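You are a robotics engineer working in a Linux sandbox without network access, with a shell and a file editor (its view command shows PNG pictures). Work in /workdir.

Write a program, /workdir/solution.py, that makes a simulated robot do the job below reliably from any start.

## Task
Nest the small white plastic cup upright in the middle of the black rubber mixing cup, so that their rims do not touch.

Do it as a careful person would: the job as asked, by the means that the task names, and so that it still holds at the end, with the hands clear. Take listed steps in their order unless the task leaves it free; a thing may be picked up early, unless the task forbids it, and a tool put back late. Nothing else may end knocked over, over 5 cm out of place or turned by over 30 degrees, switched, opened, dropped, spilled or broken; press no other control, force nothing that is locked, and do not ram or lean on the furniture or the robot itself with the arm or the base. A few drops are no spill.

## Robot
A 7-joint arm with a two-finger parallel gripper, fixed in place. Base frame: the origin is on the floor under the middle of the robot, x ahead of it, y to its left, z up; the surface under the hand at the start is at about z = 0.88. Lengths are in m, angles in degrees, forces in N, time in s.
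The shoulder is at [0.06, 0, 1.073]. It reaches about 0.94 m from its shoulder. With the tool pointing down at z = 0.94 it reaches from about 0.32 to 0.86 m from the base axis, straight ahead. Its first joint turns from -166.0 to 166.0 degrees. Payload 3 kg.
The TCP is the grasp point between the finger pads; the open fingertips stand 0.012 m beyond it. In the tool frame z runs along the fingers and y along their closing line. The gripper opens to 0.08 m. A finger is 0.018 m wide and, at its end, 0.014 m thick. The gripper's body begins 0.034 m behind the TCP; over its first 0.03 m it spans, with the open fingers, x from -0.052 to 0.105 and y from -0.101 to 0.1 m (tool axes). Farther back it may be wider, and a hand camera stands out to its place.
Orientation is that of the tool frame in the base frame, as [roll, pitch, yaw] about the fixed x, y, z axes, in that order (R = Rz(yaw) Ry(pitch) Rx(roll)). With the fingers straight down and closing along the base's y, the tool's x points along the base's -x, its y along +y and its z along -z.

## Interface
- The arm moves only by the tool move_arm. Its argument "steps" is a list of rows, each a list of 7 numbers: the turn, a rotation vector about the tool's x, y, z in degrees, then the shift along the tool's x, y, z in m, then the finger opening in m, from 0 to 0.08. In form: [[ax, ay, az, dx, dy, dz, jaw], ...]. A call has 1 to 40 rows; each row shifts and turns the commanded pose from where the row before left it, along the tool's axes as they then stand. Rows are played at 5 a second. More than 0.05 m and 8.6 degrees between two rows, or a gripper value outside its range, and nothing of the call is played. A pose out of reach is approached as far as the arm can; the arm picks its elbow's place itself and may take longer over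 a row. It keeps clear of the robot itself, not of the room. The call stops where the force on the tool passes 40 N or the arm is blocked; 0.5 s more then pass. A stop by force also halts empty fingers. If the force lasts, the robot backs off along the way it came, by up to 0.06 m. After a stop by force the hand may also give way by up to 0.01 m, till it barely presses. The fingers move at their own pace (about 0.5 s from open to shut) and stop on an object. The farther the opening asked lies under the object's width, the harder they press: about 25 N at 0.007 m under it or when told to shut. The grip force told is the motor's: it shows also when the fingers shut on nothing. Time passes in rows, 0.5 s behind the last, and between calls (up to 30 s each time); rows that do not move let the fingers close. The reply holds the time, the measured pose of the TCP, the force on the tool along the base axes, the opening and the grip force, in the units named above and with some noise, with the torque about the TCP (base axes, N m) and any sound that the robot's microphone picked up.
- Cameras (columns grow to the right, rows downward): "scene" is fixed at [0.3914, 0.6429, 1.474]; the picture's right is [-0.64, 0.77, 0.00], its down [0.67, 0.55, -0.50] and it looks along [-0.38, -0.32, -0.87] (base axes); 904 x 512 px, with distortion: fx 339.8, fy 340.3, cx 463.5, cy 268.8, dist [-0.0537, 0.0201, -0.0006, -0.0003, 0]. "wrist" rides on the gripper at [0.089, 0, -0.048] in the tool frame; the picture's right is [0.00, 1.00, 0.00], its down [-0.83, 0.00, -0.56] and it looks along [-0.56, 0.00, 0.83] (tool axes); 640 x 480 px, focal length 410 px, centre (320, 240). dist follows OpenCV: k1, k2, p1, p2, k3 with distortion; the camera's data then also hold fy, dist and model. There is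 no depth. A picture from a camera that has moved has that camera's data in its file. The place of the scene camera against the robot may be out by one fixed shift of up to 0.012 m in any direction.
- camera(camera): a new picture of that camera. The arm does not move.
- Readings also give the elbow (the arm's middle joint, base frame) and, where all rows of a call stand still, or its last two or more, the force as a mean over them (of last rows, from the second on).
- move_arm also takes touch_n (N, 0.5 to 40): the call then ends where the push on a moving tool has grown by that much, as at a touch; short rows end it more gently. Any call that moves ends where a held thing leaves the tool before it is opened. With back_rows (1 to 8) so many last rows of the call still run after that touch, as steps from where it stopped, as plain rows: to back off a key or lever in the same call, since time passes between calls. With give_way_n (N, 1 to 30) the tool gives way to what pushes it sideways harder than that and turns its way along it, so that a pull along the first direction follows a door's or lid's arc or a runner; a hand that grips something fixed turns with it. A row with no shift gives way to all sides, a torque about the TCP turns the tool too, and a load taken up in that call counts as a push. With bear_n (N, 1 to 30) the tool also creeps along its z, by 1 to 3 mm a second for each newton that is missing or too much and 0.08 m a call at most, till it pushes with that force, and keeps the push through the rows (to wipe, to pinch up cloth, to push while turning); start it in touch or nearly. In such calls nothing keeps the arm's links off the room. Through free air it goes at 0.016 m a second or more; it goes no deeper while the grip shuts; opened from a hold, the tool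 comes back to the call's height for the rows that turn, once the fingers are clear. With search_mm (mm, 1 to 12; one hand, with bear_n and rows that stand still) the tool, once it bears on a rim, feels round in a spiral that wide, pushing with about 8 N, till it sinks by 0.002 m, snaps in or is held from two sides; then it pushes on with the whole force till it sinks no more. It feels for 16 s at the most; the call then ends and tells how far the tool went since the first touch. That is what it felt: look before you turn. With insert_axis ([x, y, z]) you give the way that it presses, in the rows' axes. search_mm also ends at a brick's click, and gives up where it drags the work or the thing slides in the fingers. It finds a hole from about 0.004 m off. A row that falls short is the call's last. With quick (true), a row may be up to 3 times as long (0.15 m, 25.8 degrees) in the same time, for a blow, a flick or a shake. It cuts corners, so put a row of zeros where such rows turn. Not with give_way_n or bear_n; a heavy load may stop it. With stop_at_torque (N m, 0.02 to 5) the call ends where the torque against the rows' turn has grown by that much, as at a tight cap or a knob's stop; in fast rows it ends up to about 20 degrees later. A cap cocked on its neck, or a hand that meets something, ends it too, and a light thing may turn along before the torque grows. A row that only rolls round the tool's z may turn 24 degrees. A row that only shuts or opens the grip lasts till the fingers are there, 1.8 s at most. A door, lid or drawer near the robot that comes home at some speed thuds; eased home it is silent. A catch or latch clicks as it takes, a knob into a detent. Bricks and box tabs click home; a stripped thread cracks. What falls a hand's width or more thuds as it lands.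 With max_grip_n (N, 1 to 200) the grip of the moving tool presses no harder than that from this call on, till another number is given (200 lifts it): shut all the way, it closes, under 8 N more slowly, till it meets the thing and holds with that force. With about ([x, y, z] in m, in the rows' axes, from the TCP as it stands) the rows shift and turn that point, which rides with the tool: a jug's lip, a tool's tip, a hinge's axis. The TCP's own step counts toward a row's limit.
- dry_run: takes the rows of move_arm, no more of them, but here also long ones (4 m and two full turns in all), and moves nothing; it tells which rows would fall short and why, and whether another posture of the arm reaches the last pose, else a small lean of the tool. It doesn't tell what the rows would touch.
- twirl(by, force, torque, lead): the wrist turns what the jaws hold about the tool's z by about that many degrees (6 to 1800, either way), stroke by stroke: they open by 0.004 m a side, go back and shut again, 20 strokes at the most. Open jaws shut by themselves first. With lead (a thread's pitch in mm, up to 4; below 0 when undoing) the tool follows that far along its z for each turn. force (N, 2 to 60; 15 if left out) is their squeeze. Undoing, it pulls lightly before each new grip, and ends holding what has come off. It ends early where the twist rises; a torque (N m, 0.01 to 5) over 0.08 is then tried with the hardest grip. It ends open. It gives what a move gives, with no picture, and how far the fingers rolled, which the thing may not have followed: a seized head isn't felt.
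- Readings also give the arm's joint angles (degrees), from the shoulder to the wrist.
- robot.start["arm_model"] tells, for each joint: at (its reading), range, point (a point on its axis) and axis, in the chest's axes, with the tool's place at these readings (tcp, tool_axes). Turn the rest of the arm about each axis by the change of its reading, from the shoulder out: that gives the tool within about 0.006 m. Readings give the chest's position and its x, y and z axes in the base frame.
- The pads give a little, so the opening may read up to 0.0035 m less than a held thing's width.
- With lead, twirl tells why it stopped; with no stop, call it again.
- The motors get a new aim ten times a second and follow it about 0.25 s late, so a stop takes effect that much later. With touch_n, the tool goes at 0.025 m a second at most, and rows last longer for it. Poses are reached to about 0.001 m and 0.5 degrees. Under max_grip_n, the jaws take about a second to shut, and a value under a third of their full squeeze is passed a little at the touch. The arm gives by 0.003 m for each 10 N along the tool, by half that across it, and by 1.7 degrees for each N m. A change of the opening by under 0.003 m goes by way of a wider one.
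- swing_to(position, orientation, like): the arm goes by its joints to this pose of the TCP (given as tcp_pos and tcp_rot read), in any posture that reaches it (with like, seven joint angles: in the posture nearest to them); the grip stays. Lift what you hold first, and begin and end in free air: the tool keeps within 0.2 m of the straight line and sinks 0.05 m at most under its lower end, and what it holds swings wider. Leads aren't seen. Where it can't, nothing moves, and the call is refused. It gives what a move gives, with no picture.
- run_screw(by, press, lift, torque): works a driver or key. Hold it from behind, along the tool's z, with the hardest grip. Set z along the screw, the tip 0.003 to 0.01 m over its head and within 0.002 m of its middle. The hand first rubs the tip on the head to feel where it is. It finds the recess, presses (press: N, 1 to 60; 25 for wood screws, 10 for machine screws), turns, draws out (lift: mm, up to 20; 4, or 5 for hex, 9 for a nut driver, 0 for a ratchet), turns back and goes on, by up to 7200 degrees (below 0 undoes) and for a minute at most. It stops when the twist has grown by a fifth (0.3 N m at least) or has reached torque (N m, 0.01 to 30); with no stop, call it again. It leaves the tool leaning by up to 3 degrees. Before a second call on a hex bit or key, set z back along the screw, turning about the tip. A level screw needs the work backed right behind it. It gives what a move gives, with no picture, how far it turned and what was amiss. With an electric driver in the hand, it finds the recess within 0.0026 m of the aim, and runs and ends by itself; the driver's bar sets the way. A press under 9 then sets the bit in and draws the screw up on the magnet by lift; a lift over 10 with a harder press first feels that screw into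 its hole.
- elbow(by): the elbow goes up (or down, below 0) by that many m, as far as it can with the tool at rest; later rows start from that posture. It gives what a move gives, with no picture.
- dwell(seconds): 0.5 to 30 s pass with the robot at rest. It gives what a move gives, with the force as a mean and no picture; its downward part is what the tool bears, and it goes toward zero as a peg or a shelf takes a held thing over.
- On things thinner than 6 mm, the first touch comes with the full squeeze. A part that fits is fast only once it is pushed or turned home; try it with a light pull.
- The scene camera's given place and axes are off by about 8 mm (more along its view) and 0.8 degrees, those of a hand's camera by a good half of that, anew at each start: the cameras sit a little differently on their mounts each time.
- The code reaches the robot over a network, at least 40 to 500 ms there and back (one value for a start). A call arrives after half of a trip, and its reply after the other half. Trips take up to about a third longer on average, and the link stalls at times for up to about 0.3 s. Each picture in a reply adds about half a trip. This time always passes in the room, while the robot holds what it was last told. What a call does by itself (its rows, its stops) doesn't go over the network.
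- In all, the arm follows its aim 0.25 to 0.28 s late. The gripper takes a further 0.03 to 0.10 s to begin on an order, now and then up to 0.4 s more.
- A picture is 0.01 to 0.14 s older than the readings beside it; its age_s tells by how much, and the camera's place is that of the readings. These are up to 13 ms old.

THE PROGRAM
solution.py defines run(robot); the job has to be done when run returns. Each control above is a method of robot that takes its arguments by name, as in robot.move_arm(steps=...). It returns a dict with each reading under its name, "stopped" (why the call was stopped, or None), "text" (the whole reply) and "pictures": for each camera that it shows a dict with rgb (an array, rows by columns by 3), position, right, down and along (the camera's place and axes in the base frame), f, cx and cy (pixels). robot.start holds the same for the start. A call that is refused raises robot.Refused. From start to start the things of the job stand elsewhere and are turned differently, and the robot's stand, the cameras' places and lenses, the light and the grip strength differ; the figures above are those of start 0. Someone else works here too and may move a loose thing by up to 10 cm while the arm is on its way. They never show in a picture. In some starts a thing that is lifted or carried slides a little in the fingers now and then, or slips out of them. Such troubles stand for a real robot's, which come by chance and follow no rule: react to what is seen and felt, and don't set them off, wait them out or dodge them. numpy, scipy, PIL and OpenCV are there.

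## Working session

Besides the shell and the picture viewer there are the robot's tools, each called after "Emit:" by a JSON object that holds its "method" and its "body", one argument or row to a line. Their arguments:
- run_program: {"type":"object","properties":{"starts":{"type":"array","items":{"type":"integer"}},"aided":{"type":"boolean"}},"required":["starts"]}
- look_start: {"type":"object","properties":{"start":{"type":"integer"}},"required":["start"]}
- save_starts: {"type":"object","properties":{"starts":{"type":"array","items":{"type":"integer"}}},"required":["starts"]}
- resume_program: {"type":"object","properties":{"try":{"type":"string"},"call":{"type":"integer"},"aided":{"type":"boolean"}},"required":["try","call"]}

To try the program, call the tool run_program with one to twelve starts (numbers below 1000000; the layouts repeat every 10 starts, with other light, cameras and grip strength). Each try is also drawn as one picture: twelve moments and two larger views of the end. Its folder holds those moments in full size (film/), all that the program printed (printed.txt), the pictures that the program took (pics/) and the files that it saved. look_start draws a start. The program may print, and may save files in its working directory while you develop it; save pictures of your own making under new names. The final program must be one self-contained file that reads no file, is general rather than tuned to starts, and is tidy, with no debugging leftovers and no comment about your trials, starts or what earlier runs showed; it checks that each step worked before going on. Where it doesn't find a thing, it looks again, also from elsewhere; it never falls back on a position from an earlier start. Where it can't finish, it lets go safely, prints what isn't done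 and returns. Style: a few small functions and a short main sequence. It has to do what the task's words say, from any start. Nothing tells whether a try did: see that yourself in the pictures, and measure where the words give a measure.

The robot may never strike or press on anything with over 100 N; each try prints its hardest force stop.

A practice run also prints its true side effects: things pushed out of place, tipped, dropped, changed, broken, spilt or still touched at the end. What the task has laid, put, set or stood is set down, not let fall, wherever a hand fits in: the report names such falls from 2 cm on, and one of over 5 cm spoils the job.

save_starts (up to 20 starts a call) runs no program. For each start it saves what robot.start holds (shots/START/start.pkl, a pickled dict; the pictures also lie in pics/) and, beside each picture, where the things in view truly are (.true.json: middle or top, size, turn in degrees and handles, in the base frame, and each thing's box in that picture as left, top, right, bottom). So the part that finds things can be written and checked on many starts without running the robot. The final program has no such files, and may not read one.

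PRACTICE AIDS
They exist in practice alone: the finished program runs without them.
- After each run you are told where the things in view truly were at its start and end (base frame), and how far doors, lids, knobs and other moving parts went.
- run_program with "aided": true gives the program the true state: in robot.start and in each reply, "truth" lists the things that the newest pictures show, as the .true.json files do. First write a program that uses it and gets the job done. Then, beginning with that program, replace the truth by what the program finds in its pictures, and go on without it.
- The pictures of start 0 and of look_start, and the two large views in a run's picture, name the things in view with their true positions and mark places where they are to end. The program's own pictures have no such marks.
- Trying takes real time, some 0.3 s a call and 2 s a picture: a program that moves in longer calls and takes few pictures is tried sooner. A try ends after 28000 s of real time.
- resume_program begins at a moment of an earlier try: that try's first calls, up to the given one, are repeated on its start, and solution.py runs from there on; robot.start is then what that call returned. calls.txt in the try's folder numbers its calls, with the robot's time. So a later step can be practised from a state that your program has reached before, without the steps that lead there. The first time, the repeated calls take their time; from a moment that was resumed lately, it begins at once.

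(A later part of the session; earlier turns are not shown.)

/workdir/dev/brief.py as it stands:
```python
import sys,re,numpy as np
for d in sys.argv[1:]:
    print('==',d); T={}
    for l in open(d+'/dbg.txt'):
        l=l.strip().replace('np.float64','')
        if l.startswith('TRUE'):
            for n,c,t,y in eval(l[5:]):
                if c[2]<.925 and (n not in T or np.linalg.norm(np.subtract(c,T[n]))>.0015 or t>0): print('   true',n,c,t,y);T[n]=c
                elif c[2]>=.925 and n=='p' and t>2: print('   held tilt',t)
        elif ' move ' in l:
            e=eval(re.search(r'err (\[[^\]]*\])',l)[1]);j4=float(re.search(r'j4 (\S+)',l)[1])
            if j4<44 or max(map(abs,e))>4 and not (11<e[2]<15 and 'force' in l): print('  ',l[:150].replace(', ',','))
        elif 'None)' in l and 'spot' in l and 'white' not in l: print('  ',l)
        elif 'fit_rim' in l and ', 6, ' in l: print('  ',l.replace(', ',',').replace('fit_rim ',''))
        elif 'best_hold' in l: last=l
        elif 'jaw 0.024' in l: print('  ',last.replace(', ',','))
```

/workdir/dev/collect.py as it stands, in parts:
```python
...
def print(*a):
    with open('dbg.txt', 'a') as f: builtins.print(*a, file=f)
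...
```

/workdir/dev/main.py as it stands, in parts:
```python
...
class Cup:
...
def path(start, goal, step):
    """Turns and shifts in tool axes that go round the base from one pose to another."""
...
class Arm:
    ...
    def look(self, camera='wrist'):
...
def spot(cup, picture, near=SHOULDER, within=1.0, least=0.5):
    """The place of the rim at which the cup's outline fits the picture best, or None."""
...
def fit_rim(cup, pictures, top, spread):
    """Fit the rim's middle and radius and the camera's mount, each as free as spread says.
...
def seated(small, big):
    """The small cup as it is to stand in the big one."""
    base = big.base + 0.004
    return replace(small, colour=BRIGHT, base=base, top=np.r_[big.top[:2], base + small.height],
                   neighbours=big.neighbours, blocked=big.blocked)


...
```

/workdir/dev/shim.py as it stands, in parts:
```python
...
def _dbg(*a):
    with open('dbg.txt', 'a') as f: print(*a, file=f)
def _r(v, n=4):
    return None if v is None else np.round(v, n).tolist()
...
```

Emit:
{"method": "run_program", "body": {
  "starts": [20,21,22,23,24,25,26,27,28,29,30,33],
  "aided": true
}}

```text
start 20: the program ran to its end; ended at 143 s after 67 calls; force stops 0; side effects: none; picture: runs/016_start20/film.png
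truly, at the start (base frame, m): plastic cup middle [0.265, 0.7, 0.914], turned -90.0 degrees; rubber mixing cup middle [0.66, 0.176, 0.92], turned 81.0 degrees; spirit level middle [0.045, 0.62, 0.914], turned -87.0 degrees; cover cap bag middle [0.202, 0.389, 0.974]; hinge pack middle [0.197, 0.375, 0.921], turned -94.0 degrees; wall plug middle [0.19, 0.61, 0.885], turned -40.0 degrees; lid middle [0.342, 0.44, 1.08], turned -90.0 degrees; fittings carton middle [0.265, 0.37, 0.929], turned -94.0 degrees
truly, at the end (base frame, m): plastic cup middle [0.659, 0.176, 0.918], turned -147.0 degrees; rubber mixing cup middle [0.66, 0.176, 0.92], turned 81.0 degrees; lid middle [0.342, 0.44, 1.08], turned -90.0 degrees; board offcut middle [0.69, 0.41, 0.925], turned -50.0 degrees; board offcut middle [0.69, 0.41, 0.907], turned -6.0 degrees; board offcut middle [0.69, 0.41, 0.889], turned -22.0 degrees; plastic packer middle [0.49, 0.41, 0.883], turned -75.0 degrees
truly, parts that move: sander switch slides from 0 (shut) to 14 (open) mm: 0 at the start, 0 to 0 on the way, 0 at the end
Done: the cups are nested, 0.8 mm off centre.

start 21: the program ran to its end; ended at 149 s after 68 calls; force stops 0; side effects: none; picture: runs/016_start21/film.png
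truly, at the start (base frame, m): plastic cup middle [0.18, 0.686, 0.914], turned -5.0 degrees; rubber mixing cup middle [0.791, 0.189, 0.92], turned -124.0 degrees; lid middle [0.342, 0.44, 1.08], turned -90.0 degrees; cover cap bag middle [0.202, 0.389, 0.974]; hand wipe tub middle [0.342, 0.44, 0.982], turned -90.0 degrees; wall plug box middle [0.42, 0.646, 1.026], turned -140.0 degrees; hinge pack middle [0.197, 0.375, 0.921], turned -94.0 degrees; spirit level middle [0.045, 0.62, 0.914], turned -87.0 degrees; wall plug middle [0.19, 0.61, 0.885], turned -40.0 degrees; fittings carton middle [0.265, 0.37, 0.929], turned -94.0 degrees; wall plug middle [0.361, 0.632, 0.887], turned 125.0 degrees; wall plug tub middle [0.43, 0.635, 0.942], turned -50.0 degrees; wall plug middle [0.388, 0.6, 0.887], turned 128.0 degrees; wall plug middle [0.375, 0.644, 0.887], turned 125.0 degrees; wall plug middle [0.403, 0.611, 0.887], turned 136.0 degrees
truly, at the end (base frame, m): plastic cup middle [0.792, 0.189, 0.918], turned 36.0 degrees; rubber mixing cup middle [0.791, 0.189, 0.92], turned -124.0 degrees; sander switch middle [0.934, 0.335, 0.985], slid to 0.0 (shut 0.0, open 0.014); sander battery middle [0.927, 0.401, 1.023], turned -78.0 degrees; board offcut middle [0.69, 0.41, 0.925], turned -50.0 degrees; board offcut middle [0.69, 0.41, 0.907], turned -6.0 degrees; board offcut middle [0.69, 0.41, 0.889], turned -22.0 degrees; orbital sander middle [0.923, 0.42, 0.939], turned -78.0 degrees
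truly, parts that move: sander switch slides from 0 (shut) to 14 (open) mm: 0 at the start, 0 to 0 on the way, 0 at the end
Done: the cups are nested, 1.1 mm off centre.

start 22: the program ran to its end; ended at 213 s after 103 calls; force stops 0; side effects: none; picture: runs/016_start22/film.png
truly, at the start (base frame, m): plastic cup middle [0.315, 0.7, 0.914], turned -90.0 degrees; rubber mixing cup middle [0.633, 0.169, 0.92], turned -112.0 degrees; lid middle [0.392, 0.44, 1.08], turned -90.0 degrees; cover cap bag middle [0.252, 0.389, 0.974]; hand wipe tub middle [0.392, 0.44, 0.982], turned -90.0 degrees; hinge pack middle [0.247, 0.375, 0.921], turned -94.0 degrees; fittings carton middle [0.315, 0.37, 0.929], turned -94.0 degrees; shelf pin bag middle [0.375, 0.292, 0.901]; wall plug box middle [0.47, 0.646, 1.026], turned -140.0 degrees; wall plug middle [0.24, 0.61, 0.885], turned -40.0 degrees; spirit level middle [0.095, 0.62, 0.914], turned -87.0 degrees; wall plug middle [0.438, 0.6, 0.887], turned 128.0 degrees; plastic packer middle [0.54, 0.41, 0.883], turned -75.0 degrees; wall plug middle [0.411, 0.632, 0.887], turned 125.0 degrees; wall plug middle [0.479, 0.579, 0.887], turned 124.0 degrees; wall plug tub middle [0.48, 0.635, 0.942], turned -50.0 degrees
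truly, at the end (base frame, m): plastic cup middle [0.632, 0.169, 0.918], turned -62.0 degrees; rubber mixing cup middle [0.633, 0.169, 0.92], turned -112.0 degrees; lid middle [0.392, 0.44, 1.08], turned -90.0 degrees; shelf pin bag middle [0.375, 0.292, 0.901]; hand wipe tub middle [0.392, 0.44, 0.982], turned -90.0 degrees; plastic packer middle [0.54, 0.41, 0.883], turned -75.0 degrees; board offcut middle [0.74, 0.41, 0.925], turned -50.0 degrees; board offcut middle [0.74, 0.41, 0.907], turned -6.0 degrees
truly, parts that move: sander battery release key turns from 0 (shut) to 12 (open) degrees: -0 at the start, -0 to -0 on the way, -0 at the end
Trouble: the white cup is not where it was, or something is in the way.
Done: the cups are nested, 0.9 mm off centre.

start 23: the program ran to its end; ended at 135 s after 67 calls; force stops 0; side effects: none; picture: runs/016_start23/film.png
truly, at the start (base frame, m): plastic cup middle [0.253, 0.713, 0.914], turned 166.0 degrees; rubber mixing cup middle [0.734, 0.229, 0.92], turned 63.0 degrees; lid middle [0.392, 0.44, 1.08], turned -90.0 degrees; cover cap bag middle [0.252, 0.389, 0.974]; hinge pack middle [0.247, 0.375, 0.921], turned -94.0 degrees; hand wipe tub middle [0.392, 0.44, 0.982], turned -90.0 degrees; fittings carton middle [0.315, 0.37, 0.929], turned -94.0 degrees; shelf pin bag middle [0.375, 0.292, 0.901]
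truly, at the end (base frame, m): plastic cup middle [0.735, 0.228, 0.918], turned 109.0 degrees; rubber mixing cup middle [0.734, 0.229, 0.92], turned 63.0 degrees; board offcut middle [0.74, 0.41, 0.925], turned -50.0 degrees; lid middle [0.392, 0.44, 1.08], turned -90.0 degrees; board offcut middle [0.74, 0.41, 0.907], turned -6.0 degrees; board offcut middle [0.74, 0.41, 0.889], turned -22.0 degrees; sander battery middle [0.977, 0.401, 1.023], turned -78.0 degrees; sander switch middle [0.984, 0.334, 0.985], slid to 0.0 (shut 0.0, open 0.014); sander battery release key middle [0.964, 0.462, 1.023], turned to -0.0 degrees (shut 0.0, open 12.0); hand wipe tub middle [0.392, 0.44, 0.982], turned -90.0 degrees
truly, parts that move: sander battery release key turns from 0 (shut) to 12 (open) degrees: -0 at the start, -0 to -0 on the way, -0 at the end; sander switch slides from 0 (shut) to 14 (open) mm: 0 at the start, 0 to 0 on the way, 0 at the end; drill driver chuck turns from 0 (shut) to 360 (open) degrees: -0 at the start, -0 to -0 on the way, -0 at the end
Done: the cups are nested, 1.3 mm off centre.

start 24: the program ran to its end; ended at 194 s after 96 calls; force stops 0; side effects: none; picture: runs/016_start24/film.png
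truly, at the start (base frame, m): plastic cup middle [0.233, 0.697, 0.914], turned 173.0 degrees; rubber mixing cup middle [0.664, 0.127, 0.92], turned -91.0 degrees; lid middle [0.342, 0.44, 1.08], turned -90.0 degrees; cover cap bag middle [0.202, 0.389, 0.974]; hand wipe tub middle [0.342, 0.44, 0.982], turned -90.0 degrees; hinge pack middle [0.197, 0.375, 0.921], turned -94.0 degrees; wall plug box middle [0.42, 0.646, 1.026], turned -140.0 degrees; fittings carton middle [0.265, 0.37, 0.929], turned -94.0 degrees; wall plug middle [0.19, 0.61, 0.885], turned -40.0 degrees; spirit level middle [0.045, 0.62, 0.914], turned -87.0 degrees; shelf pin bag middle [0.325, 0.292, 0.901]; wall plug middle [0.361, 0.632, 0.887], turned 125.0 degrees; wall plug middle [0.388, 0.6, 0.887], turned 128.0 degrees; wall plug tub middle [0.43, 0.635, 0.942], turned -50.0 degrees; wall plug middle [0.417, 0.568, 0.887], turned 131.0 degrees; wall plug middle [0.376, 0.644, 0.887], turned 125.0 degrees
truly, at the end (base frame, m): plastic cup middle [0.664, 0.126, 0.918], turned 92.0 degrees; rubber mixing cup middle [0.664, 0.127, 0.92], turned -91.0 degrees; lid middle [0.342, 0.44, 1.08], turned -90.0 degrees; board offcut middle [0.69, 0.41, 0.925], turned -50.0 degrees; board offcut middle [0.69, 0.41, 0.907], turned -6.0 degrees
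truly, parts that move: sander switch slides from 0 (shut) to 14 (open) mm: 0 at the start, 0 to 0 on the way, 0 at the end; sander battery release key turns from 0 (shut) to 12 (open) degrees: -0 at the start, -0 to -0 on the way, -0 at the end
Done: the cups are nested, 0.8 mm off centre.

start 25: the program ran to its end; ended at 140 s after 68 calls; force stops 0; side effects: none; picture: runs/016_start25/film.png
truly, at the start (base frame, m): plastic cup middle [0.168, 0.759, 0.914], turned -82.0 degrees; rubber mixing cup middle [0.636, 0.245, 0.92], turned 54.0 degrees; lid middle [0.342, 0.49, 1.08], turned -90.0 degrees; cover cap bag middle [0.202, 0.439, 0.974]; hand wipe tub middle [0.342, 0.49, 0.982], turned -90.0 degrees; hinge pack middle [0.197, 0.425, 0.921], turned -94.0 degrees; fittings carton middle [0.265, 0.42, 0.929], turned -94.0 degrees; shelf pin bag middle [0.325, 0.342, 0.901]; wall plug box middle [0.42, 0.696, 1.026], turned -140.0 degrees; wall plug middle [0.19, 0.66, 0.885], turned -40.0 degrees; spirit level middle [0.045, 0.67, 0.914], turned -87.0 degrees
truly, at the end (base frame, m): plastic cup middle [0.634, 0.246, 0.918], turned 39.0 degrees; rubber mixing cup middle [0.636, 0.245, 0.92], turned 54.0 degrees; lid middle [0.342, 0.49, 1.08], turned -90.0 degrees; board offcut middle [0.69, 0.46, 0.925], turned -50.0 degrees; board offcut middle [0.69, 0.46, 0.907], turned -6.0 degrees; plastic packer middle [0.49, 0.46, 0.883], turned -75.0 degrees; hand wipe tub middle [0.342, 0.49, 0.982], turned -90.0 degrees; shelf pin bag middle [0.325, 0.342, 0.901]; board offcut middle [0.69, 0.46, 0.889], turned -22.0 degrees
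truly, parts that move: sander battery release key turns from 0 (shut) to 12 (open) degrees: -0 at the start, -0 to -0 on the way, -0 at the end; sander switch slides from 0 (shut) to 14 (open) mm: 0 at the start, 0 to 0 on the way, 0 at the end; drill driver chuck turns from 0 (shut) to 360 (open) degrees: -0 at the start, -0 to -0 on the way, -0 at the end
Done: the cups are nested, 2.5 mm off centre.

start 26: the program ran to its end; ended at 147 s after 68 calls; force stops 0; side effects: none; picture: runs/016_start26/film.png
truly, at the start (base frame, m): plastic cup middle [0.315, 0.75, 0.914], turned -90.0 degrees; rubber mixing cup middle [0.65, 0.255, 0.92], turned 146.0 degrees; cover cap bag middle [0.252, 0.439, 0.974]; lid middle [0.392, 0.49, 1.08], turned -90.0 degrees; hinge pack middle [0.247, 0.425, 0.921], turned -94.0 degrees; hand wipe tub middle [0.392, 0.49, 0.982], turned -90.0 degrees; fittings carton middle [0.315, 0.42, 0.929], turned -94.0 degrees; spirit level middle [0.095, 0.67, 0.914], turned -87.0 degrees; wall plug middle [0.24, 0.66, 0.885], turned -40.0 degrees; shelf pin bag middle [0.375, 0.342, 0.901]; wall plug box middle [0.47, 0.696, 1.026], turned -140.0 degrees; wall plug middle [0.411, 0.682, 0.887], turned 125.0 degrees; wall plug middle [0.438, 0.65, 0.887], turned 128.0 degrees; wall plug middle [0.467, 0.618, 0.887], turned 131.0 degrees; wall plug middle [0.453, 0.661, 0.887], turned 136.0 degrees; wall plug middle [0.425, 0.694, 0.887], turned 125.0 degrees
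truly, at the end (base frame, m): plastic cup middle [0.649, 0.254, 0.918], turned -153.0 degrees; rubber mixing cup middle [0.65, 0.255, 0.92], turned 146.0 degrees; lid middle [0.392, 0.49, 1.08], turned -90.0 degrees; hand wipe tub middle [0.392, 0.49, 0.982], turned -90.0 degrees; shelf pin bag middle [0.375, 0.342, 0.901]; board offcut middle [0.74, 0.46, 0.925], turned -50.0 degrees; board offcut middle [0.74, 0.46, 0.907], turned -6.0 degrees; board offcut middle [0.74, 0.46, 0.889], turned -22.0 degrees
Done: the cups are nested, 1.3 mm off centre.

start 27: the program ran to its end; ended at 138 s after 66 calls; force stops 0; side effects: none; picture: runs/016_start27/film.png
truly, at the start (base frame, m): plastic cup middle [0.158, 0.704, 0.914], turned -161.0 degrees; rubber mixing cup middle [0.756, 0.113, 0.92], turned -86.0 degrees; spirit level middle [-0.005, 0.62, 0.914], turned -87.0 degrees; cover cap bag middle [0.152, 0.389, 0.974]; lid middle [0.292, 0.44, 1.08], turned -90.0 degrees
truly, at the end (base frame, m): plastic cup middle [0.757, 0.11, 0.918], turned 112.0 degrees; rubber mixing cup middle [0.756, 0.113, 0.92], turned -86.0 degrees; board offcut middle [0.64, 0.41, 0.925], turned -50.0 degrees; board offcut middle [0.64, 0.41, 0.907], turned -6.0 degrees
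truly, parts that move: sander switch slides from 0 (shut) to 14 (open) mm: 0 at the start, 0 to 0 on the way, 0 at the end
Done: the cups are nested, 2.7 mm off centre.

start 28: the program ran to its end; ended at 127 s after 68 calls; force stops 0; side effects: none; picture: runs/016_start28/film.png
truly, at the start (base frame, m): plastic cup middle [0.201, 0.741, 0.914], turned -79.0 degrees; rubber mixing cup middle [0.82, 0.244, 0.92], turned -131.0 degrees; lid middle [0.292, 0.49, 1.08], turned -90.0 degrees; hand wipe tub middle [0.292, 0.49, 0.982], turned -90.0 degrees; shelf pin bag middle [0.275, 0.342, 0.901]; board offcut middle [0.64, 0.46, 0.925], turned -50.0 degrees; plastic packer middle [0.44, 0.46, 0.883], turned -75.0 degrees; board offcut middle [0.64, 0.46, 0.907], turned -6.0 degrees; board offcut middle [0.64, 0.46, 0.889], turned -22.0 degrees
truly, at the end (base frame, m): plastic cup middle [0.819, 0.243, 0.918], turned -95.0 degrees; rubber mixing cup middle [0.82, 0.244, 0.92], turned -131.0 degrees; sander switch middle [0.884, 0.384, 0.985], slid to 0.0 (shut 0.0, open 0.014); sander battery middle [0.877, 0.451, 1.023], turned -78.0 degrees; sander battery release key middle [0.864, 0.512, 1.023], turned to -0.0 degrees (shut 0.0, open 12.0); board offcut middle [0.64, 0.46, 0.925], turned -50.0 degrees; orbital sander middle [0.873, 0.47, 0.939], turned -78.0 degrees; board offcut middle [0.64, 0.46, 0.907], turned -6.0 degrees; board offcut middle [0.64, 0.46, 0.889], turned -22.0 degrees; velour sanding sheet middle [0.875, 0.46, 0.88], turned -78.0 degrees
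truly, parts that move: sander switch slides from 0 (shut) to 14 (open) mm: 0 at the start, 0 to 0 on the way, 0 at the end; sander battery release key turns from 0 (shut) to 12 (open) degrees: -0 at the start, -0 to -0 on the way, -0 at the end
Done: the cups are nested, 0.9 mm off centre.

start 29: the program ran to its end; ended at 145 s after 66 calls; force stops 0; side effects: none; picture: runs/016_start29/film.png
truly, at the start (base frame, m): plastic cup middle [0.666, 0.308, 0.914], turned 119.0 degrees; rubber mixing cup middle [0.547, -0.206, 0.92], turned -110.0 degrees; cover cap bag middle [0.418, 0.132, 0.974]; spirit level middle [0.47, 0.407, 0.914], turned -132.0 degrees; hinge pack middle [0.404, 0.125, 0.921], turned -139.0 degrees
truly, at the end (base frame, m): plastic cup middle [0.546, -0.207, 0.918], turned -67.0 degrees; rubber mixing cup middle [0.547, -0.206, 0.92], turned -110.0 degrees; lid middle [0.553, 0.069, 1.08], turned -135.0 degrees; hand wipe tub middle [0.553, 0.069, 0.982], turned -135.0 degrees; shelf pin bag middle [0.437, -0.024, 0.901]; plastic packer middle [0.636, -0.057, 0.883], turned -120.0 degrees; cover cap bag middle [0.418, 0.132, 0.974]; fittings carton middle [0.449, 0.074, 0.929], turned -139.0 degrees; board offcut middle [0.778, -0.198, 0.925], turned -95.0 degrees; hinge pack middle [0.404, 0.125, 0.921], turned -139.0 degrees; board offcut middle [0.778, -0.198, 0.907], turned -51.0 degrees
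Done: the cups are nested, 1.6 mm off centre.

start 30: the program ran to its end; ended at 125 s after 67 calls; force stops 0; side effects: none; picture: runs/016_start30/film.png
truly, at the start (base frame, m): plastic cup middle [0.265, 0.7, 0.914], turned -90.0 degrees; rubber mixing cup middle [0.66, 0.176, 0.92], turned 81.0 degrees; lid middle [0.342, 0.44, 1.08], turned -90.0 degrees; cover cap bag middle [0.202, 0.389, 0.974]; hand wipe tub middle [0.342, 0.44, 0.982], turned -90.0 degrees; hinge pack middle [0.197, 0.375, 0.921], turned -94.0 degrees; fittings carton middle [0.265, 0.37, 0.929], turned -94.0 degrees; shelf pin bag middle [0.325, 0.292, 0.901]; wall plug box middle [0.42, 0.646, 1.026], turned -140.0 degrees; plastic packer middle [0.49, 0.41, 0.883], turned -75.0 degrees; wall plug middle [0.19, 0.61, 0.885], turned -40.0 degrees; wall plug middle [0.417, 0.568, 0.887], turned 131.0 degrees; wall plug middle [0.388, 0.6, 0.887], turned 128.0 degrees; wall plug middle [0.429, 0.579, 0.887], turned 124.0 degrees
truly, at the end (base frame, m): plastic cup middle [0.66, 0.178, 0.918], turned -142.0 degrees; rubber mixing cup middle [0.66, 0.176, 0.92], turned 81.0 degrees; lid middle [0.342, 0.44, 1.08], turned -90.0 degrees; board offcut middle [0.69, 0.41, 0.925], turned -50.0 degrees; board offcut middle [0.69, 0.41, 0.907], turned -6.0 degrees; board offcut middle [0.69, 0.41, 0.889], turned -22.0 degrees; plastic packer middle [0.49, 0.41, 0.883], turned -75.0 degrees
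truly, parts that move: sander switch slides from 0 (shut) to 14 (open) mm: 0 at the start, 0 to 0 on the way, 0 at the end
Done: the cups are nested, 2.6 mm off centre.

start 33: the program ran to its end; ended at 225 s after 100 calls; force stops 0; side effects: none; picture: runs/016_start33/film.png
truly, at the start (base frame, m): plastic cup middle [0.253, 0.713, 0.914], turned 166.0 degrees; rubber mixing cup middle [0.734, 0.229, 0.92], turned 63.0 degrees; lid middle [0.392, 0.44, 1.08], turned -90.0 degrees; cover cap bag middle [0.252, 0.389, 0.974]; hand wipe tub middle [0.392, 0.44, 0.982], turned -90.0 degrees; hinge pack middle [0.247, 0.375, 0.921], turned -94.0 degrees; wall plug box middle [0.47, 0.646, 1.026], turned -140.0 degrees; spirit level middle [0.095, 0.62, 0.914], turned -87.0 degrees; wall plug middle [0.24, 0.61, 0.885], turned -40.0 degrees; fittings carton middle [0.315, 0.37, 0.929], turned -94.0 degrees; wall plug middle [0.411, 0.632, 0.887], turned 125.0 degrees; wall plug middle [0.438, 0.6, 0.887], turned 128.0 degrees; wall plug tub middle [0.48, 0.635, 0.942], turned -50.0 degrees; wall plug middle [0.425, 0.644, 0.887], turned 125.0 degrees; wall plug middle [0.453, 0.611, 0.887], turned 136.0 degrees; wall plug middle [0.467, 0.568, 0.887], turned 131.0 degrees
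truly, at the end (base frame, m): plastic cup middle [0.734, 0.229, 0.918], turned 112.0 degrees; rubber mixing cup middle [0.734, 0.229, 0.92], turned 63.0 degrees; board offcut middle [0.74, 0.41, 0.925], turned -50.0 degrees; lid middle [0.392, 0.44, 1.08], turned -90.0 degrees; board offcut middle [0.74, 0.41, 0.907], turned -6.0 degrees; board offcut middle [0.74, 0.41, 0.889], turned -22.0 degrees; sander battery middle [0.977, 0.401, 1.023], turned -78.0 degrees; plastic packer middle [0.54, 0.41, 0.883], turned -75.0 degrees; sander switch middle [0.984, 0.335, 0.985], slid to 0.0 (shut 0.0, open 0.014); hand wipe tub middle [0.392, 0.44, 0.982], turned -90.0 degrees; sander battery release key middle [0.964, 0.462, 1.023], turned to -0.0 degrees (shut 0.0, open 12.0)
truly, parts that move: sander battery release key turns from 0 (shut) to 12 (open) degrees: -0 at the start, -0 to -0 on the way, -0 at the end; drill driver chuck turns from 0 (shut) to 360 (open) degrees: -0 at the start, -0 to -0 on the way, -0 at the end; sander switch slides from 0 (shut) to 14 (open) mm: 0 at the start, 0 to 0 on the way, 0 at the end
Trouble: the white cup is not where it was, or something is in the way.
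Done: the cups are nested, 0.7 mm off centre.
```

```bash
cd /workdir; cat > dev/t_slide.py <<'E'
import sys,pickle,numpy as np
from scipy.spatial.transform import Rotation as Rot
for d in sys.argv[1:]:
    o=[]
    for n,r,m in pickle.load(open(d+'/log.pkl','rb')):
        if m['gripper_width']>.02 and m['gripper_width']<.05:
            for t in r['truth']:
                if t['name']=='plastic cup':
                    R=Rot.from_euler('xyz',m['tcp_rot'],degrees=True)
                    o.append((*np.round(R.inv().apply(np.subtract(t['centre'],m['tcp_pos']))*1e3).astype(int).tolist(),t['tilt']))
    print(d[5:],o[0],o[-1],len(o))
E
python dev/t_slide.py runs/01[3456]_*; python dev/brief.py runs/016_start24 runs/016_start27 | cut -c1-140
```

```text
013_start0 (2, 0, 28, 1) (2, 0, 27, 1) 4
013_start3 (1, 0, 28, 2) (2, 0, 28, 2) 4
014_start2 (2, 0, 28, 0) (3, 0, 28, 0) 4
014_start6 (2, 0, 30, 0) (3, 0, 30, 0) 4
014_start8 (0, 0, 29, 4) (0, 1, 30, 4) 4
014_start9 (0, 0, 29, 1) (0, 0, 28, 0) 4
015_start1 (3, -1, 30, 1) (3, 0, 29, 1) 4
015_start11 (2, 0, 29, 1) (3, 0, 29, 1) 4
015_start15 (6, 0, 28, 0) (6, -1, 27, 2) 14
015_start18 (4, 0, 28, 0) (4, -1, 29, 0) 4
015_start19 (3, 0, 28, 0) (3, 0, 28, 1) 4
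015_start4 (5, 0, 29, 1) (5, 1, 29, 1) 4
015_start5 (3, 0, 27, 1) (3, 1, 28, 1) 4
015_start7 (1, 0, 28, 1) (2, 0, 27, 2) 4
016_start20 (2, 0, 29, 0) (1, 0, 28, 0) 4
016_start21 (1, 0, 30, 0) (2, 0, 30, 0) 4
016_start22 (1, 0, 28, 1) (1, 0, 27, 1) 4
016_start23 (3, 0, 28, 0) (3, 0, 28, 1) 4
016_start24 (4, -1, 28, 1) (5, 0, 29, 1) 4
016_start25 (4, 0, 28, 1) (3, 0, 28, 1) 4
016_start26 (3, 0, 29, 0) (3, 0, 30, 1) 4
016_start27 (3, 0, 28, 0) (3, 0, 27, 0) 4
016_start28 (3, 0, 27, 1) (3, 0, 27, 1) 4
016_start29 (4, -1, 27, 0) (3, 1, 27, 0) 4
016_start30 (3, 0, 29, 1) (3, 0, 29, 0) 4
016_start33 (3, 0, 28, 1) (2, 0, 27, 1) 4
== runs/016_start24
   true p [0.233, 0.697, 0.914] 0 173.0
   true r [0.664, 0.127, 0.92] 0 -91.0
   14 ('black cup',6,[0.6641,0.128,0.9569,0.0614],[1.8,-4.4,-1.9,4.9,2.6,4.9],(0.99))
   27 ('white cup',6,[0.2331,0.6984,0.9445,0.0377],[0.8,-3.7,-3.8,3.7,-0.4,9.0],(1.0))
   27 best_hold ('white cup',-10,(0.02),255,[0.17,0.0,-0.98])
   true p [0.664, 0.13, 0.918] 0 93.0
   67 ('black cup',6,[0.6642,0.128,0.9568,0.0615],[1.6,-5.1,-2.1,6.8,2.2,3.2],(0.92))
   67 ('white cup',6,[0.6636,0.1312,0.9485,0.0377],[1.6,-5.1,-2.1,6.8,2.2,3.2],(1.0))
   67 ('white cup',6,[0.6636,0.1312,0.9485,0.0377],[1.6,-5.1,-2.1,6.8,2.2,3.2],(1.0))
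   67 best_hold ('white cup',-10,(0.0),270,[0.04,-0.17,-0.98])
   true p [0.664, 0.126, 0.918] 0 92.0
   96 ('black cup',6,[0.664,0.128,0.9579,0.0616],[1.9,-4.5,-3.9,6.2,2.7,7.2],(0.98))
   96 ('white cup',6,[0.6644,0.1274,0.9485,0.0377],[1.9,-4.5,-3.9,6.2,2.7,7.2],(1.0))
   96 ('white cup',6,[0.6644,0.1274,0.9485,0.0377],[1.9,-4.5,-3.9,6.2,2.7,7.2],(1.0))
== runs/016_start27
   true p [0.158, 0.704, 0.914] 0 -161.0
   true r [0.756, 0.113, 0.92] 0 -86.0
   7 move [0.6953,0.0771,1.2501] err [-4.7,-0.5,0.8] 0.3 j4 87.9 j7 -86.7 w 0.0 t 14.2
   9 move [0.7146,0.0757,1.1633] err [5.2,2.8,0.2] 0.3 j4 89.6 j7 62.9 w 0.0 t 20.2
   14 ('black cup',6,[0.7567,0.1119,0.9586,0.0615],[-2.2,-4.1,3.3,8.3,2.4,-2.7],(0.99))
   27 ('white cup',6,[0.1588,0.7034,0.9452,0.0377],[-2.0,-2.8,0.9,5.0,2.4,1.2],(1.0))
   27 best_hold ('white cup',-10,(0.02),255,[0.17,0.02,-0.98])
   48 move [0.7564,0.114,0.935] err [-0.3,-0.8,10.8] 0.4 j4 86.5 j7 81.1 w 0.0277 t 105.7 stopped in row 11: the force on the tool changed b
   true p [0.757, 0.11, 0.918] 0 112.0
   59 move [0.7002,0.0773,1.2497] err [4.3,-0.4,-1.0] 0.4 j4 84.9 j7 -87.2 w 0.0001 t 127.2
   66 ('black cup',6,[0.7573,0.1121,0.9565,0.0615],[-2.1,-5.2,5.3,10.0,2.4,1.3],(0.92))
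   66 ('white cup',6,[0.7577,0.1094,0.9492,0.0377],[-2.1,-5.2,5.3,10.0,2.4,1.3],(1.0))
   66 ('white cup',6,[0.7577,0.1094,0.9492,0.0377],[-2.1,-5.2,5.3,10.0,2.4,1.3],(1.0))
```

View /workdir/runs/016_start26/film.png

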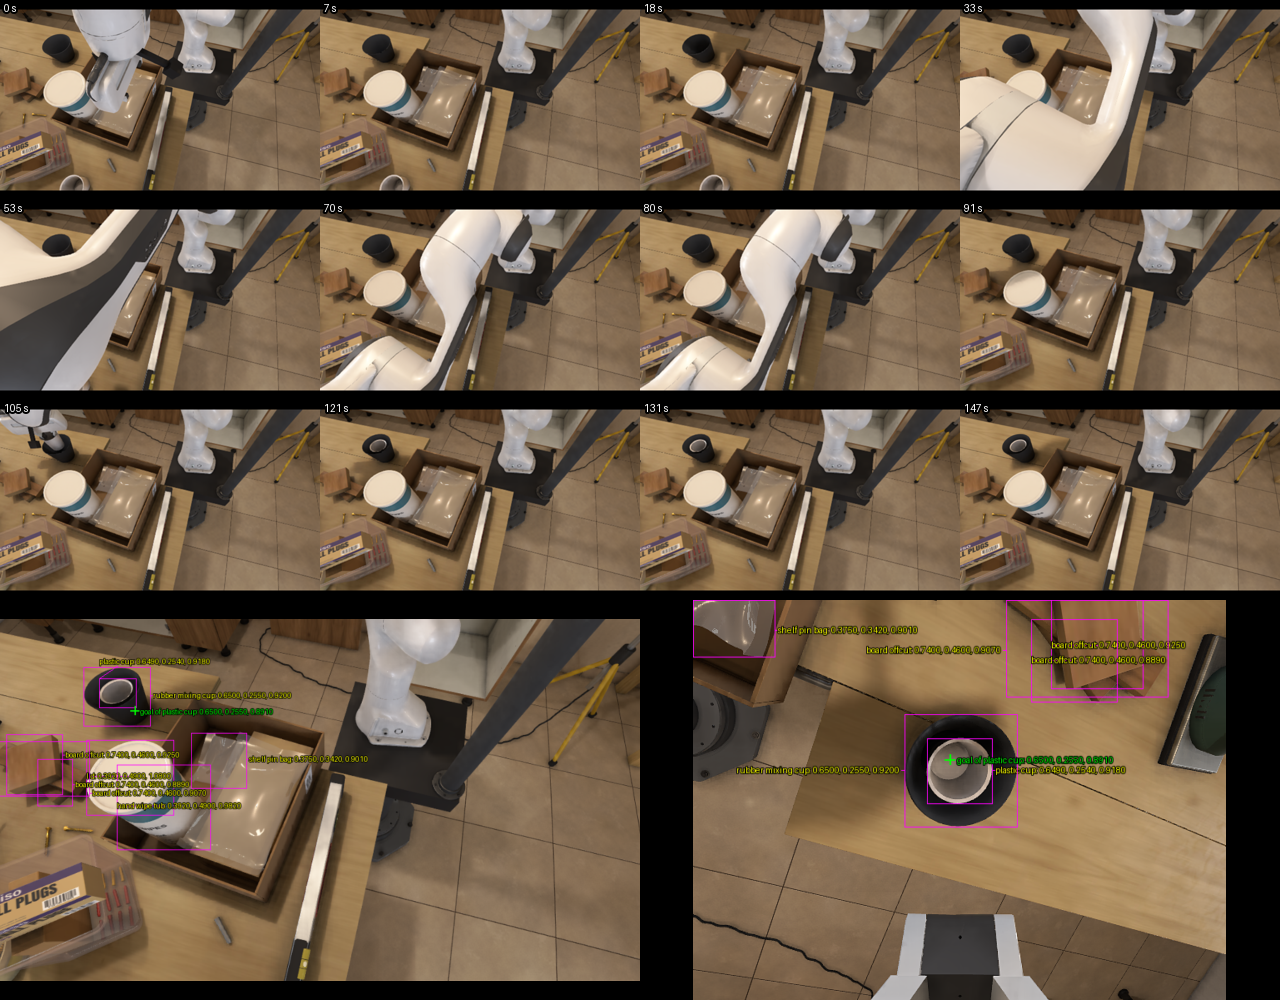

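```bash
cd /workdir; cat > dev/inject.py <<'E'

_put_in = put_in
def put_in(arm, small, big, pitch, first=[True]):
    if first:
        first.pop()
        rng = np.random.default_rng(int(arm.robot.start['pictures']['wrist']['rgb'].sum()))
        a, d, late = rng.uniform(0, 2 * np.pi), rng.uniform(0.03, 0.1), rng.integers(0, 3)
        big.top = big.top + d * np.array([np.cos(a), np.sin(a), 0])
        print('inject', round(np.degrees(a)), round(d, 3), late); _dbg('INJECT', _r(big.top), late)
        real = globals()['stayed']; left = [late]
        def fake(arm, cup):
            left[0] -= 1
            return True if left[0] >= 0 else real(arm, cup)
        globals()['stayed'] = fake
    return _put_in(arm, small, big, pitch)
E
cat dev/main.py dev/shim.py dev/inject.py > solution.py
```

```text
(no output)
```

Emit:
{"method": "run_program", "body": {
  "starts": [40,41,43,44,46,47,48,49],
  "aided": true
}}

```text
start 40: the program ran to its end; ended at 156 s after 72 calls; force stops 0; side effects: none; picture: runs/017_start40/film.png
truly, at the start (base frame, m): plastic cup middle [0.265, 0.7, 0.914], turned -90.0 degrees; rubber mixing cup middle [0.66, 0.176, 0.92], turned 81.0 degrees; shelf pin bag middle [0.325, 0.292, 0.901]; lid middle [0.342, 0.44, 1.08], turned -90.0 degrees; fittings carton middle [0.265, 0.37, 0.929], turned -94.0 degrees; hand wipe tub middle [0.342, 0.44, 0.982], turned -90.0 degrees; cover cap bag middle [0.202, 0.389, 0.974]; hinge pack middle [0.197, 0.375, 0.921], turned -94.0 degrees
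truly, at the end (base frame, m): plastic cup middle [0.66, 0.175, 0.918], turned -147.0 degrees; rubber mixing cup middle [0.66, 0.176, 0.92], turned 81.0 degrees; lid middle [0.342, 0.44, 1.08], turned -90.0 degrees; board offcut middle [0.69, 0.41, 0.925], turned -50.0 degrees; board offcut middle [0.69, 0.41, 0.907], turned -6.0 degrees; board offcut middle [0.69, 0.41, 0.889], turned -22.0 degrees
truly, parts that move: sander battery release key turns from 0 (shut) to 12 (open) degrees: -0 at the start, -0 to -0 on the way, -0 at the end; sander switch slides from 0 (shut) to 14 (open) mm: 0 at the start, 0 to 0 on the way, 0 at the end; drill driver chuck turns from 0 (shut) to 360 (open) degrees: -0 at the start, -0 to -0 on the way, -0 at the end
inject 226 0.096 2
Done: the cups are nested, 0.8 mm off centre.

start 41: the program ran to its end; ended at 155 s after 75 calls; force stops 0; side effects: none; picture: runs/017_start41/film.png
truly, at the start (base frame, m): plastic cup middle [0.18, 0.686, 0.914], turned -5.0 degrees; rubber mixing cup middle [0.791, 0.189, 0.92], turned -124.0 degrees; lid middle [0.342, 0.44, 1.08], turned -90.0 degrees; cover cap bag middle [0.202, 0.389, 0.974]; hand wipe tub middle [0.342, 0.44, 0.982], turned -90.0 degrees; hinge pack middle [0.197, 0.375, 0.921], turned -94.0 degrees; fittings carton middle [0.265, 0.37, 0.929], turned -94.0 degrees; wall plug box middle [0.42, 0.646, 1.026], turned -140.0 degrees; shelf pin bag middle [0.325, 0.292, 0.901]; wall plug middle [0.19, 0.61, 0.885], turned -40.0 degrees; wall plug middle [0.417, 0.568, 0.887], turned 131.0 degrees; wall plug middle [0.388, 0.6, 0.887], turned 128.0 degrees; wall plug tub middle [0.43, 0.635, 0.942], turned -50.0 degrees; wall plug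 middle [0.361, 0.632, 0.887], turned 125.0 degrees; spirit level middle [0.045, 0.62, 0.914], turned -87.0 degrees; wall plug middle [0.429, 0.579, 0.887], turned 124.0 degrees
truly, at the end (base frame, m): plastic cup middle [0.792, 0.188, 0.918], turned 51.0 degrees; rubber mixing cup middle [0.791, 0.189, 0.92], turned -124.0 degrees; sander switch middle [0.934, 0.334, 0.985], slid to 0.0 (shut 0.0, open 0.014); sander battery middle [0.927, 0.401, 1.023], turned -78.0 degrees; board offcut middle [0.69, 0.41, 0.925], turned -50.0 degrees; board offcut middle [0.69, 0.41, 0.907], turned -6.0 degrees; board offcut middle [0.69, 0.41, 0.889], turned -22.0 degrees; orbital sander middle [0.923, 0.42, 0.939], turned -78.0 degrees
truly, parts that move: sander switch slides from 0 (shut) to 14 (open) mm: 0 at the start, 0 to 0 on the way, 0 at the end; drill driver chuck turns from 0 (shut) to 360 (open) degrees: -0 at the start, -0 to -0 on the way, -0 at the end
inject 301 0.076 2
Done: the cups are nested, 1.1 mm off centre.

start 43: the program ran to its end; ended at 186 s after 104 calls; force stops 0; side effects: none; picture: runs/017_start43/film.png
truly, at the start (base frame, m): plastic cup middle [0.253, 0.713, 0.914], turned 166.0 degrees; rubber mixing cup middle [0.734, 0.229, 0.92], turned 63.0 degrees; lid middle [0.392, 0.44, 1.08], turned -90.0 degrees; hand wipe tub middle [0.392, 0.44, 0.982], turned -90.0 degrees; shelf pin bag middle [0.375, 0.292, 0.901]; cover cap bag middle [0.252, 0.389, 0.974]; fittings carton middle [0.315, 0.37, 0.929], turned -94.0 degrees; hinge pack middle [0.247, 0.375, 0.921], turned -94.0 degrees; plastic packer middle [0.54, 0.41, 0.883], turned -75.0 degrees; wall plug box middle [0.47, 0.646, 1.026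], turned -140.0 degrees
truly, at the end (base frame, m): plastic cup middle [0.735, 0.228, 0.918], turned 102.0 degrees; rubber mixing cup middle [0.734, 0.229, 0.92], turned 63.0 degrees; board offcut middle [0.74, 0.41, 0.925], turned -50.0 degrees; lid middle [0.392, 0.44, 1.08], turned -90.0 degrees; board offcut middle [0.74, 0.41, 0.907], turned -6.0 degrees; board offcut middle [0.74, 0.41, 0.889], turned -22.0 degrees; sander battery middle [0.977, 0.401, 1.023], turned -78.0 degrees; sander switch middle [0.984, 0.334, 0.985], slid to 0.0 (shut 0.0, open 0.014); plastic packer middle [0.54, 0.41, 0.883], turned -75.0 degrees; sander battery release key middle [0.964, 0.462, 1.023], turned to -0.0 degrees (shut 0.0, open 12.0); hand wipe tub middle [0.392, 0.44, 0.982], turned -90.0 degrees
truly, parts that move: sander battery release key turns from 0 (shut) to 12 (open) degrees: -0 at the start, -0 to -0 on the way, -0 at the end; drill driver chuck turns from 0 (shut) to 360 (open) degrees: -0 at the start, -0 to -0 on the way, -0 at the end; sander switch slides from 0 (shut) to 14 (open) mm: 0 at the start, 0 to 0 on the way, 0 at the end
Trouble: the white cup is not where it was, or something is in the way.
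inject 86 0.039 0
Done: the cups are nested, 1.4 mm off centre.

start 44: the program ran to its end; ended at 198 s after 99 calls; force stops 0; side effects: none; picture: runs/017_start44/film.png
truly, at the start (base frame, m): plastic cup middle [0.233, 0.697, 0.914], turned 173.0 degrees; rubber mixing cup middle [0.664, 0.127, 0.92], turned -91.0 degrees; lid middle [0.342, 0.44, 1.08], turned -90.0 degrees; hand wipe tub middle [0.342, 0.44, 0.982], turned -90.0 degrees; cover cap bag middle [0.202, 0.389, 0.974]; shelf pin bag middle [0.325, 0.292, 0.901]; fittings carton middle [0.265, 0.37, 0.929], turned -94.0 degrees; hinge pack middle [0.197, 0.375, 0.921], turned -94.0 degrees; plastic packer middle [0.49, 0.41, 0.883], turned -75.0 degrees; wall plug box middle [0.42, 0.646, 1.026], turned -140.0 degrees; hanger screw middle [0.55, 0.51, 0.884], turned 10.0 degrees; wall plug tub middle [0.43, 0.635, 0.942], turned -50.0 degrees; wall plug middle [0.361, 0.632, 0.887], turned 125.0 degrees; wall plug refill middle [0.459, 0.659, 0.936], turned -50.0 degrees; wall plug middle [0.375, 0.644, 0.887], turned 125.0 degrees; board offcut middle [0.69, 0.41, 0.925], turned -50.0 degrees
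truly, at the end (base frame, m): plastic cup middle [0.665, 0.127, 0.918], turned 92.0 degrees; rubber mixing cup middle [0.664, 0.127, 0.92], turned -91.0 degrees; lid middle [0.342, 0.44, 1.08], turned -90.0 degrees; board offcut middle [0.69, 0.41, 0.925], turned -50.0 degrees; board offcut middle [0.69, 0.41, 0.907], turned -6.0 degrees
truly, parts that move: sander switch slides from 0 (shut) to 14 (open) mm: 0 at the start, 0 to 0 on the way, 0 at the end; sander battery release key turns from 0 (shut) to 12 (open) degrees: -0 at the start, -0 to -0 on the way, -0 at the end
inject 157 0.058 1
Done: the cups are nested, 1.1 mm off centre.

start 46: the program ran to its end; ended at 131 s after 69 calls; force stops 0; side effects: none; picture: runs/017_start46/film.png
truly, at the start (base frame, m): plastic cup middle [0.315, 0.75, 0.914], turned -90.0 degrees; rubber mixing cup middle [0.65, 0.255, 0.92], turned 146.0 degrees; lid middle [0.392, 0.49, 1.08], turned -90.0 degrees; shelf pin bag middle [0.375, 0.342, 0.901]; cover cap bag middle [0.252, 0.439, 0.974]; fittings carton middle [0.315, 0.42, 0.929], turned -94.0 degrees; hand wipe tub middle [0.392, 0.49, 0.982], turned -90.0 degrees; hinge pack middle [0.247, 0.425, 0.921], turned -94.0 degrees
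truly, at the end (base frame, m): plastic cup middle [0.649, 0.253, 0.918], turned -153.0 degrees; rubber mixing cup middle [0.65, 0.255, 0.92], turned 146.0 degrees; lid middle [0.392, 0.49, 1.08], turned -90.0 degrees; hand wipe tub middle [0.392, 0.49, 0.982], turned -90.0 degrees; shelf pin bag middle [0.375, 0.342, 0.901]; board offcut middle [0.74, 0.46, 0.925], turned -50.0 degrees; plastic packer middle [0.54, 0.46, 0.883], turned -75.0 degrees; board offcut middle [0.74, 0.46, 0.907], turned -6.0 degrees; board offcut middle [0.74, 0.46, 0.889], turned -22.0 degrees
truly, parts that move: sander battery release key turns from 0 (shut) to 12 (open) degrees: -0 at the start, -0 to -0 on the way, -0 at the end; drill driver chuck turns from 0 (shut) to 360 (open) degrees: -0 at the start, -0 to -0 on the way, -0 at the end; sander switch slides from 0 (shut) to 14 (open) mm: 0 at the start, 0 to 0 on the way, 0 at the end
inject 173 0.057 0
Done: the cups are nested, 2.0 mm off centre.

start 47: the program ran to its end; ended at 157 s after 81 calls; force stops 0; side effects: none; picture: runs/017_start47/film.png
truly, at the start (base frame, m): plastic cup middle [0.158, 0.704, 0.914], turned -161.0 degrees; rubber mixing cup middle [0.756, 0.113, 0.92], turned -86.0 degrees; cover cap bag middle [0.152, 0.389, 0.974]; lid middle [0.292, 0.44, 1.08], turned -90.0 degrees; hinge pack middle [0.147, 0.375, 0.921], turned -94.0 degrees; spirit level middle [-0.005, 0.62, 0.914], turned -87.0 degrees; fittings carton middle [0.215, 0.37, 0.929], turned -94.0 degrees
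truly, at the end (base frame, m): plastic cup middle [0.758, 0.113, 0.918], turned 111.0 degrees; rubber mixing cup middle [0.756, 0.113, 0.92], turned -86.0 degrees; board offcut middle [0.64, 0.41, 0.907], turned -6.0 degrees
truly, parts that move: sander switch slides from 0 (shut) to 14 (open) mm: 0 at the start, 0 to 0 on the way, 0 at the end; sander battery release key turns from 0 (shut) to 12 (open) degrees: -0 at the start, -0 to -0 on the way, -0 at the end
inject 101 0.092 2
Done: the cups are nested, 2.0 mm off centre.

start 48: the program ran to its end; ended at 153 s after 71 calls; force stops 0; side effects: none; picture: runs/017_start48/film.png
truly, at the start (base frame, m): plastic cup middle [0.201, 0.741, 0.914], turned -79.0 degrees; rubber mixing cup middle [0.82, 0.244, 0.92], turned -131.0 degrees; lid middle [0.292, 0.49, 1.08], turned -90.0 degrees; cover cap bag middle [0.152, 0.439, 0.974]; hand wipe tub middle [0.292, 0.49, 0.982], turned -90.0 degrees; hinge pack middle [0.147, 0.425, 0.921], turned -94.0 degrees; fittings carton middle [0.215, 0.42, 0.929], turned -94.0 degrees; wall plug box middle [0.37, 0.696, 1.026], turned -140.0 degrees; shelf pin bag middle [0.275, 0.342, 0.901]; wall plug middle [0.14, 0.66, 0.885], turned -40.0 degrees; spirit level middle [-0.005, 0.67, 0.914], turned -87.0 degrees
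truly, at the end (base frame, m): plastic cup middle [0.82, 0.246, 0.918], turned -95.0 degrees; rubber mixing cup middle [0.82, 0.244, 0.92], turned -131.0 degrees; sander switch middle [0.884, 0.384, 0.985], slid to 0.0 (shut 0.0, open 0.014); sander battery middle [0.877, 0.451, 1.023], turned -78.0 degrees; board offcut middle [0.64, 0.46, 0.925], turned -50.0 degrees; orbital sander middle [0.873, 0.47, 0.939], turned -78.0 degrees; board offcut middle [0.64, 0.46, 0.907], turned -6.0 degrees; board offcut middle [0.64, 0.46, 0.889], turned -22.0 degrees
truly, parts that move: sander switch slides from 0 (shut) to 14 (open) mm: 0 at the start, 0 to 0 on the way, 0 at the end; drill driver chuck turns from 0 (shut) to 360 (open) degrees: -0 at the start, -0 to -0 on the way, -0 at the end
inject 181 0.044 0
Done: the cups are nested, 2.4 mm off centre.

start 49: the program ran to its end; ended at 239 s after 103 calls; force stops 0; side effects: none; picture: runs/017_start49/film.png
truly, at the start (base frame, m): plastic cup middle [0.666, 0.308, 0.914], turned 119.0 degrees; rubber mixing cup middle [0.547, -0.206, 0.92], turned -110.0 degrees; lid middle [0.553, 0.069, 1.08], turned -135.0 degrees; shelf pin bag middle [0.437, -0.024, 0.901]; hand wipe tub middle [0.553, 0.069, 0.982], turned -135.0 degrees; plastic packer middle [0.636, -0.057, 0.883], turned -120.0 degrees
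truly, at the end (base frame, m): plastic cup middle [0.546, -0.207, 0.918], turned -70.0 degrees; rubber mixing cup middle [0.547, -0.206, 0.92], turned -110.0 degrees; lid middle [0.553, 0.069, 1.08], turned -135.0 degrees; hand wipe tub middle [0.553, 0.069, 0.982], turned -135.0 degrees; shelf pin bag middle [0.437, -0.024, 0.901]; plastic packer middle [0.636, -0.057, 0.883], turned -120.0 degrees; cover cap bag middle [0.418, 0.132, 0.974]; fittings carton middle [0.449, 0.074, 0.929], turned -139.0 degrees; board offcut middle [0.778, -0.198, 0.925], turned -95.0 degrees; board offcut middle [0.778, -0.198, 0.907], turned -51.0 degrees; hinge pack middle [0.404, 0.125, 0.921], turned -139.0 degrees
Trouble: the white cup is not where it was, or something is in the way.
inject 293 0.042 0
Done: the cups are nested, 1.5 mm off centre.
```

```bash
cd /workdir; cat > dev/t_inside.py <<'E'
import sys,re,pickle,numpy as np
sys.path.insert(0,'dev')
import main as M
from multiprocessing import Pool
class R:
    def __init__(s,r): s.r=r; s.start=r
    def camera(s,**k): return s.r
def score(cup,p,near,within):
    lo,hi=0,1
    for _ in range(7):
        m=(lo+hi)/2
        if M.spot(cup,p,near,within,m) is None: hi=m
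        else: lo=m
    return round(lo,2)
def job(d):
    L=pickle.load(open(d+'/log.pkl','rb'));out=[];w=None
    for l in open(d+'/dbg.txt'):
        l=l.replace('np.float64','')
        if ' fit_rim ' not in l: continue
        n=int(l.split()[0]);name,k,v,mount,share=eval(l.split('fit_rim')[1])
        if k!=6: continue
        if name[0]=='w':
            if v[2]<.9472 and np.hypot(v[0]-b[0],v[1]-b[1])>.1: w=v
            continue
        b=v;ps=[]
        for _,r,m in [x for x in L if x[0]<=n][-6:]:
            a=M.Arm(R(r));a.state=m;a.mount[:]=np.array(mount)/1e3;ps.append(a.look())
        T={t['name']:t['centre'] for t in r['truth']}
        full='plastic cup' in T and np.linalg.norm(np.subtract(T['plastic cup'],T['rubber mixing cup']))<.02
        small=M.Cup('w',w[3] if w else .037,.026,w[2]-.88 if w else .066,M.PALE,(4.1,6))
        big=M.Cup('b',v[3],.039,v[2]-.88,M.DARK,(0,4.45),top=np.array(v[:3]))
        c=M.seated(small,big)
        out.append((d[5:],n,bool(full),[score(c,p,big.top,.025) for p in ps],round(float(M.fit_rim(c,ps,c.top,np.r_[.02,.02,[1e-6]*8])[1]),2),share))
    return out
if __name__=='__main__':
    A=sum(Pool(4).map(job,sys.argv[1:]),[])
    for full in (False,True):
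        B=[a for a in A if a[2]==full];S=np.array([a[3] for a in B])
        print(full,len(B),'score min',S.min(0),'max',S.max(0),'share',min(a[4] for a in B),max(a[4] for a in B),'big share min',min(a[5] for a in B))
E
time python dev/t_inside.py runs/01[34567]_*
```

```text
False 45 score min [0 0 0 0 0 0] max [0 0 0 0 0 0] share 0.01 0.07 big share min 0.88
True 39 score min [0.99 0.99 0.99 0.99 0.99 0.99] max [0.99 0.99 0.99 0.99 0.99 0.99] share 1.0 1.0 big share min 0.82
real	0m13.809s
user	0m25.381s
sys	0m1.414s
```

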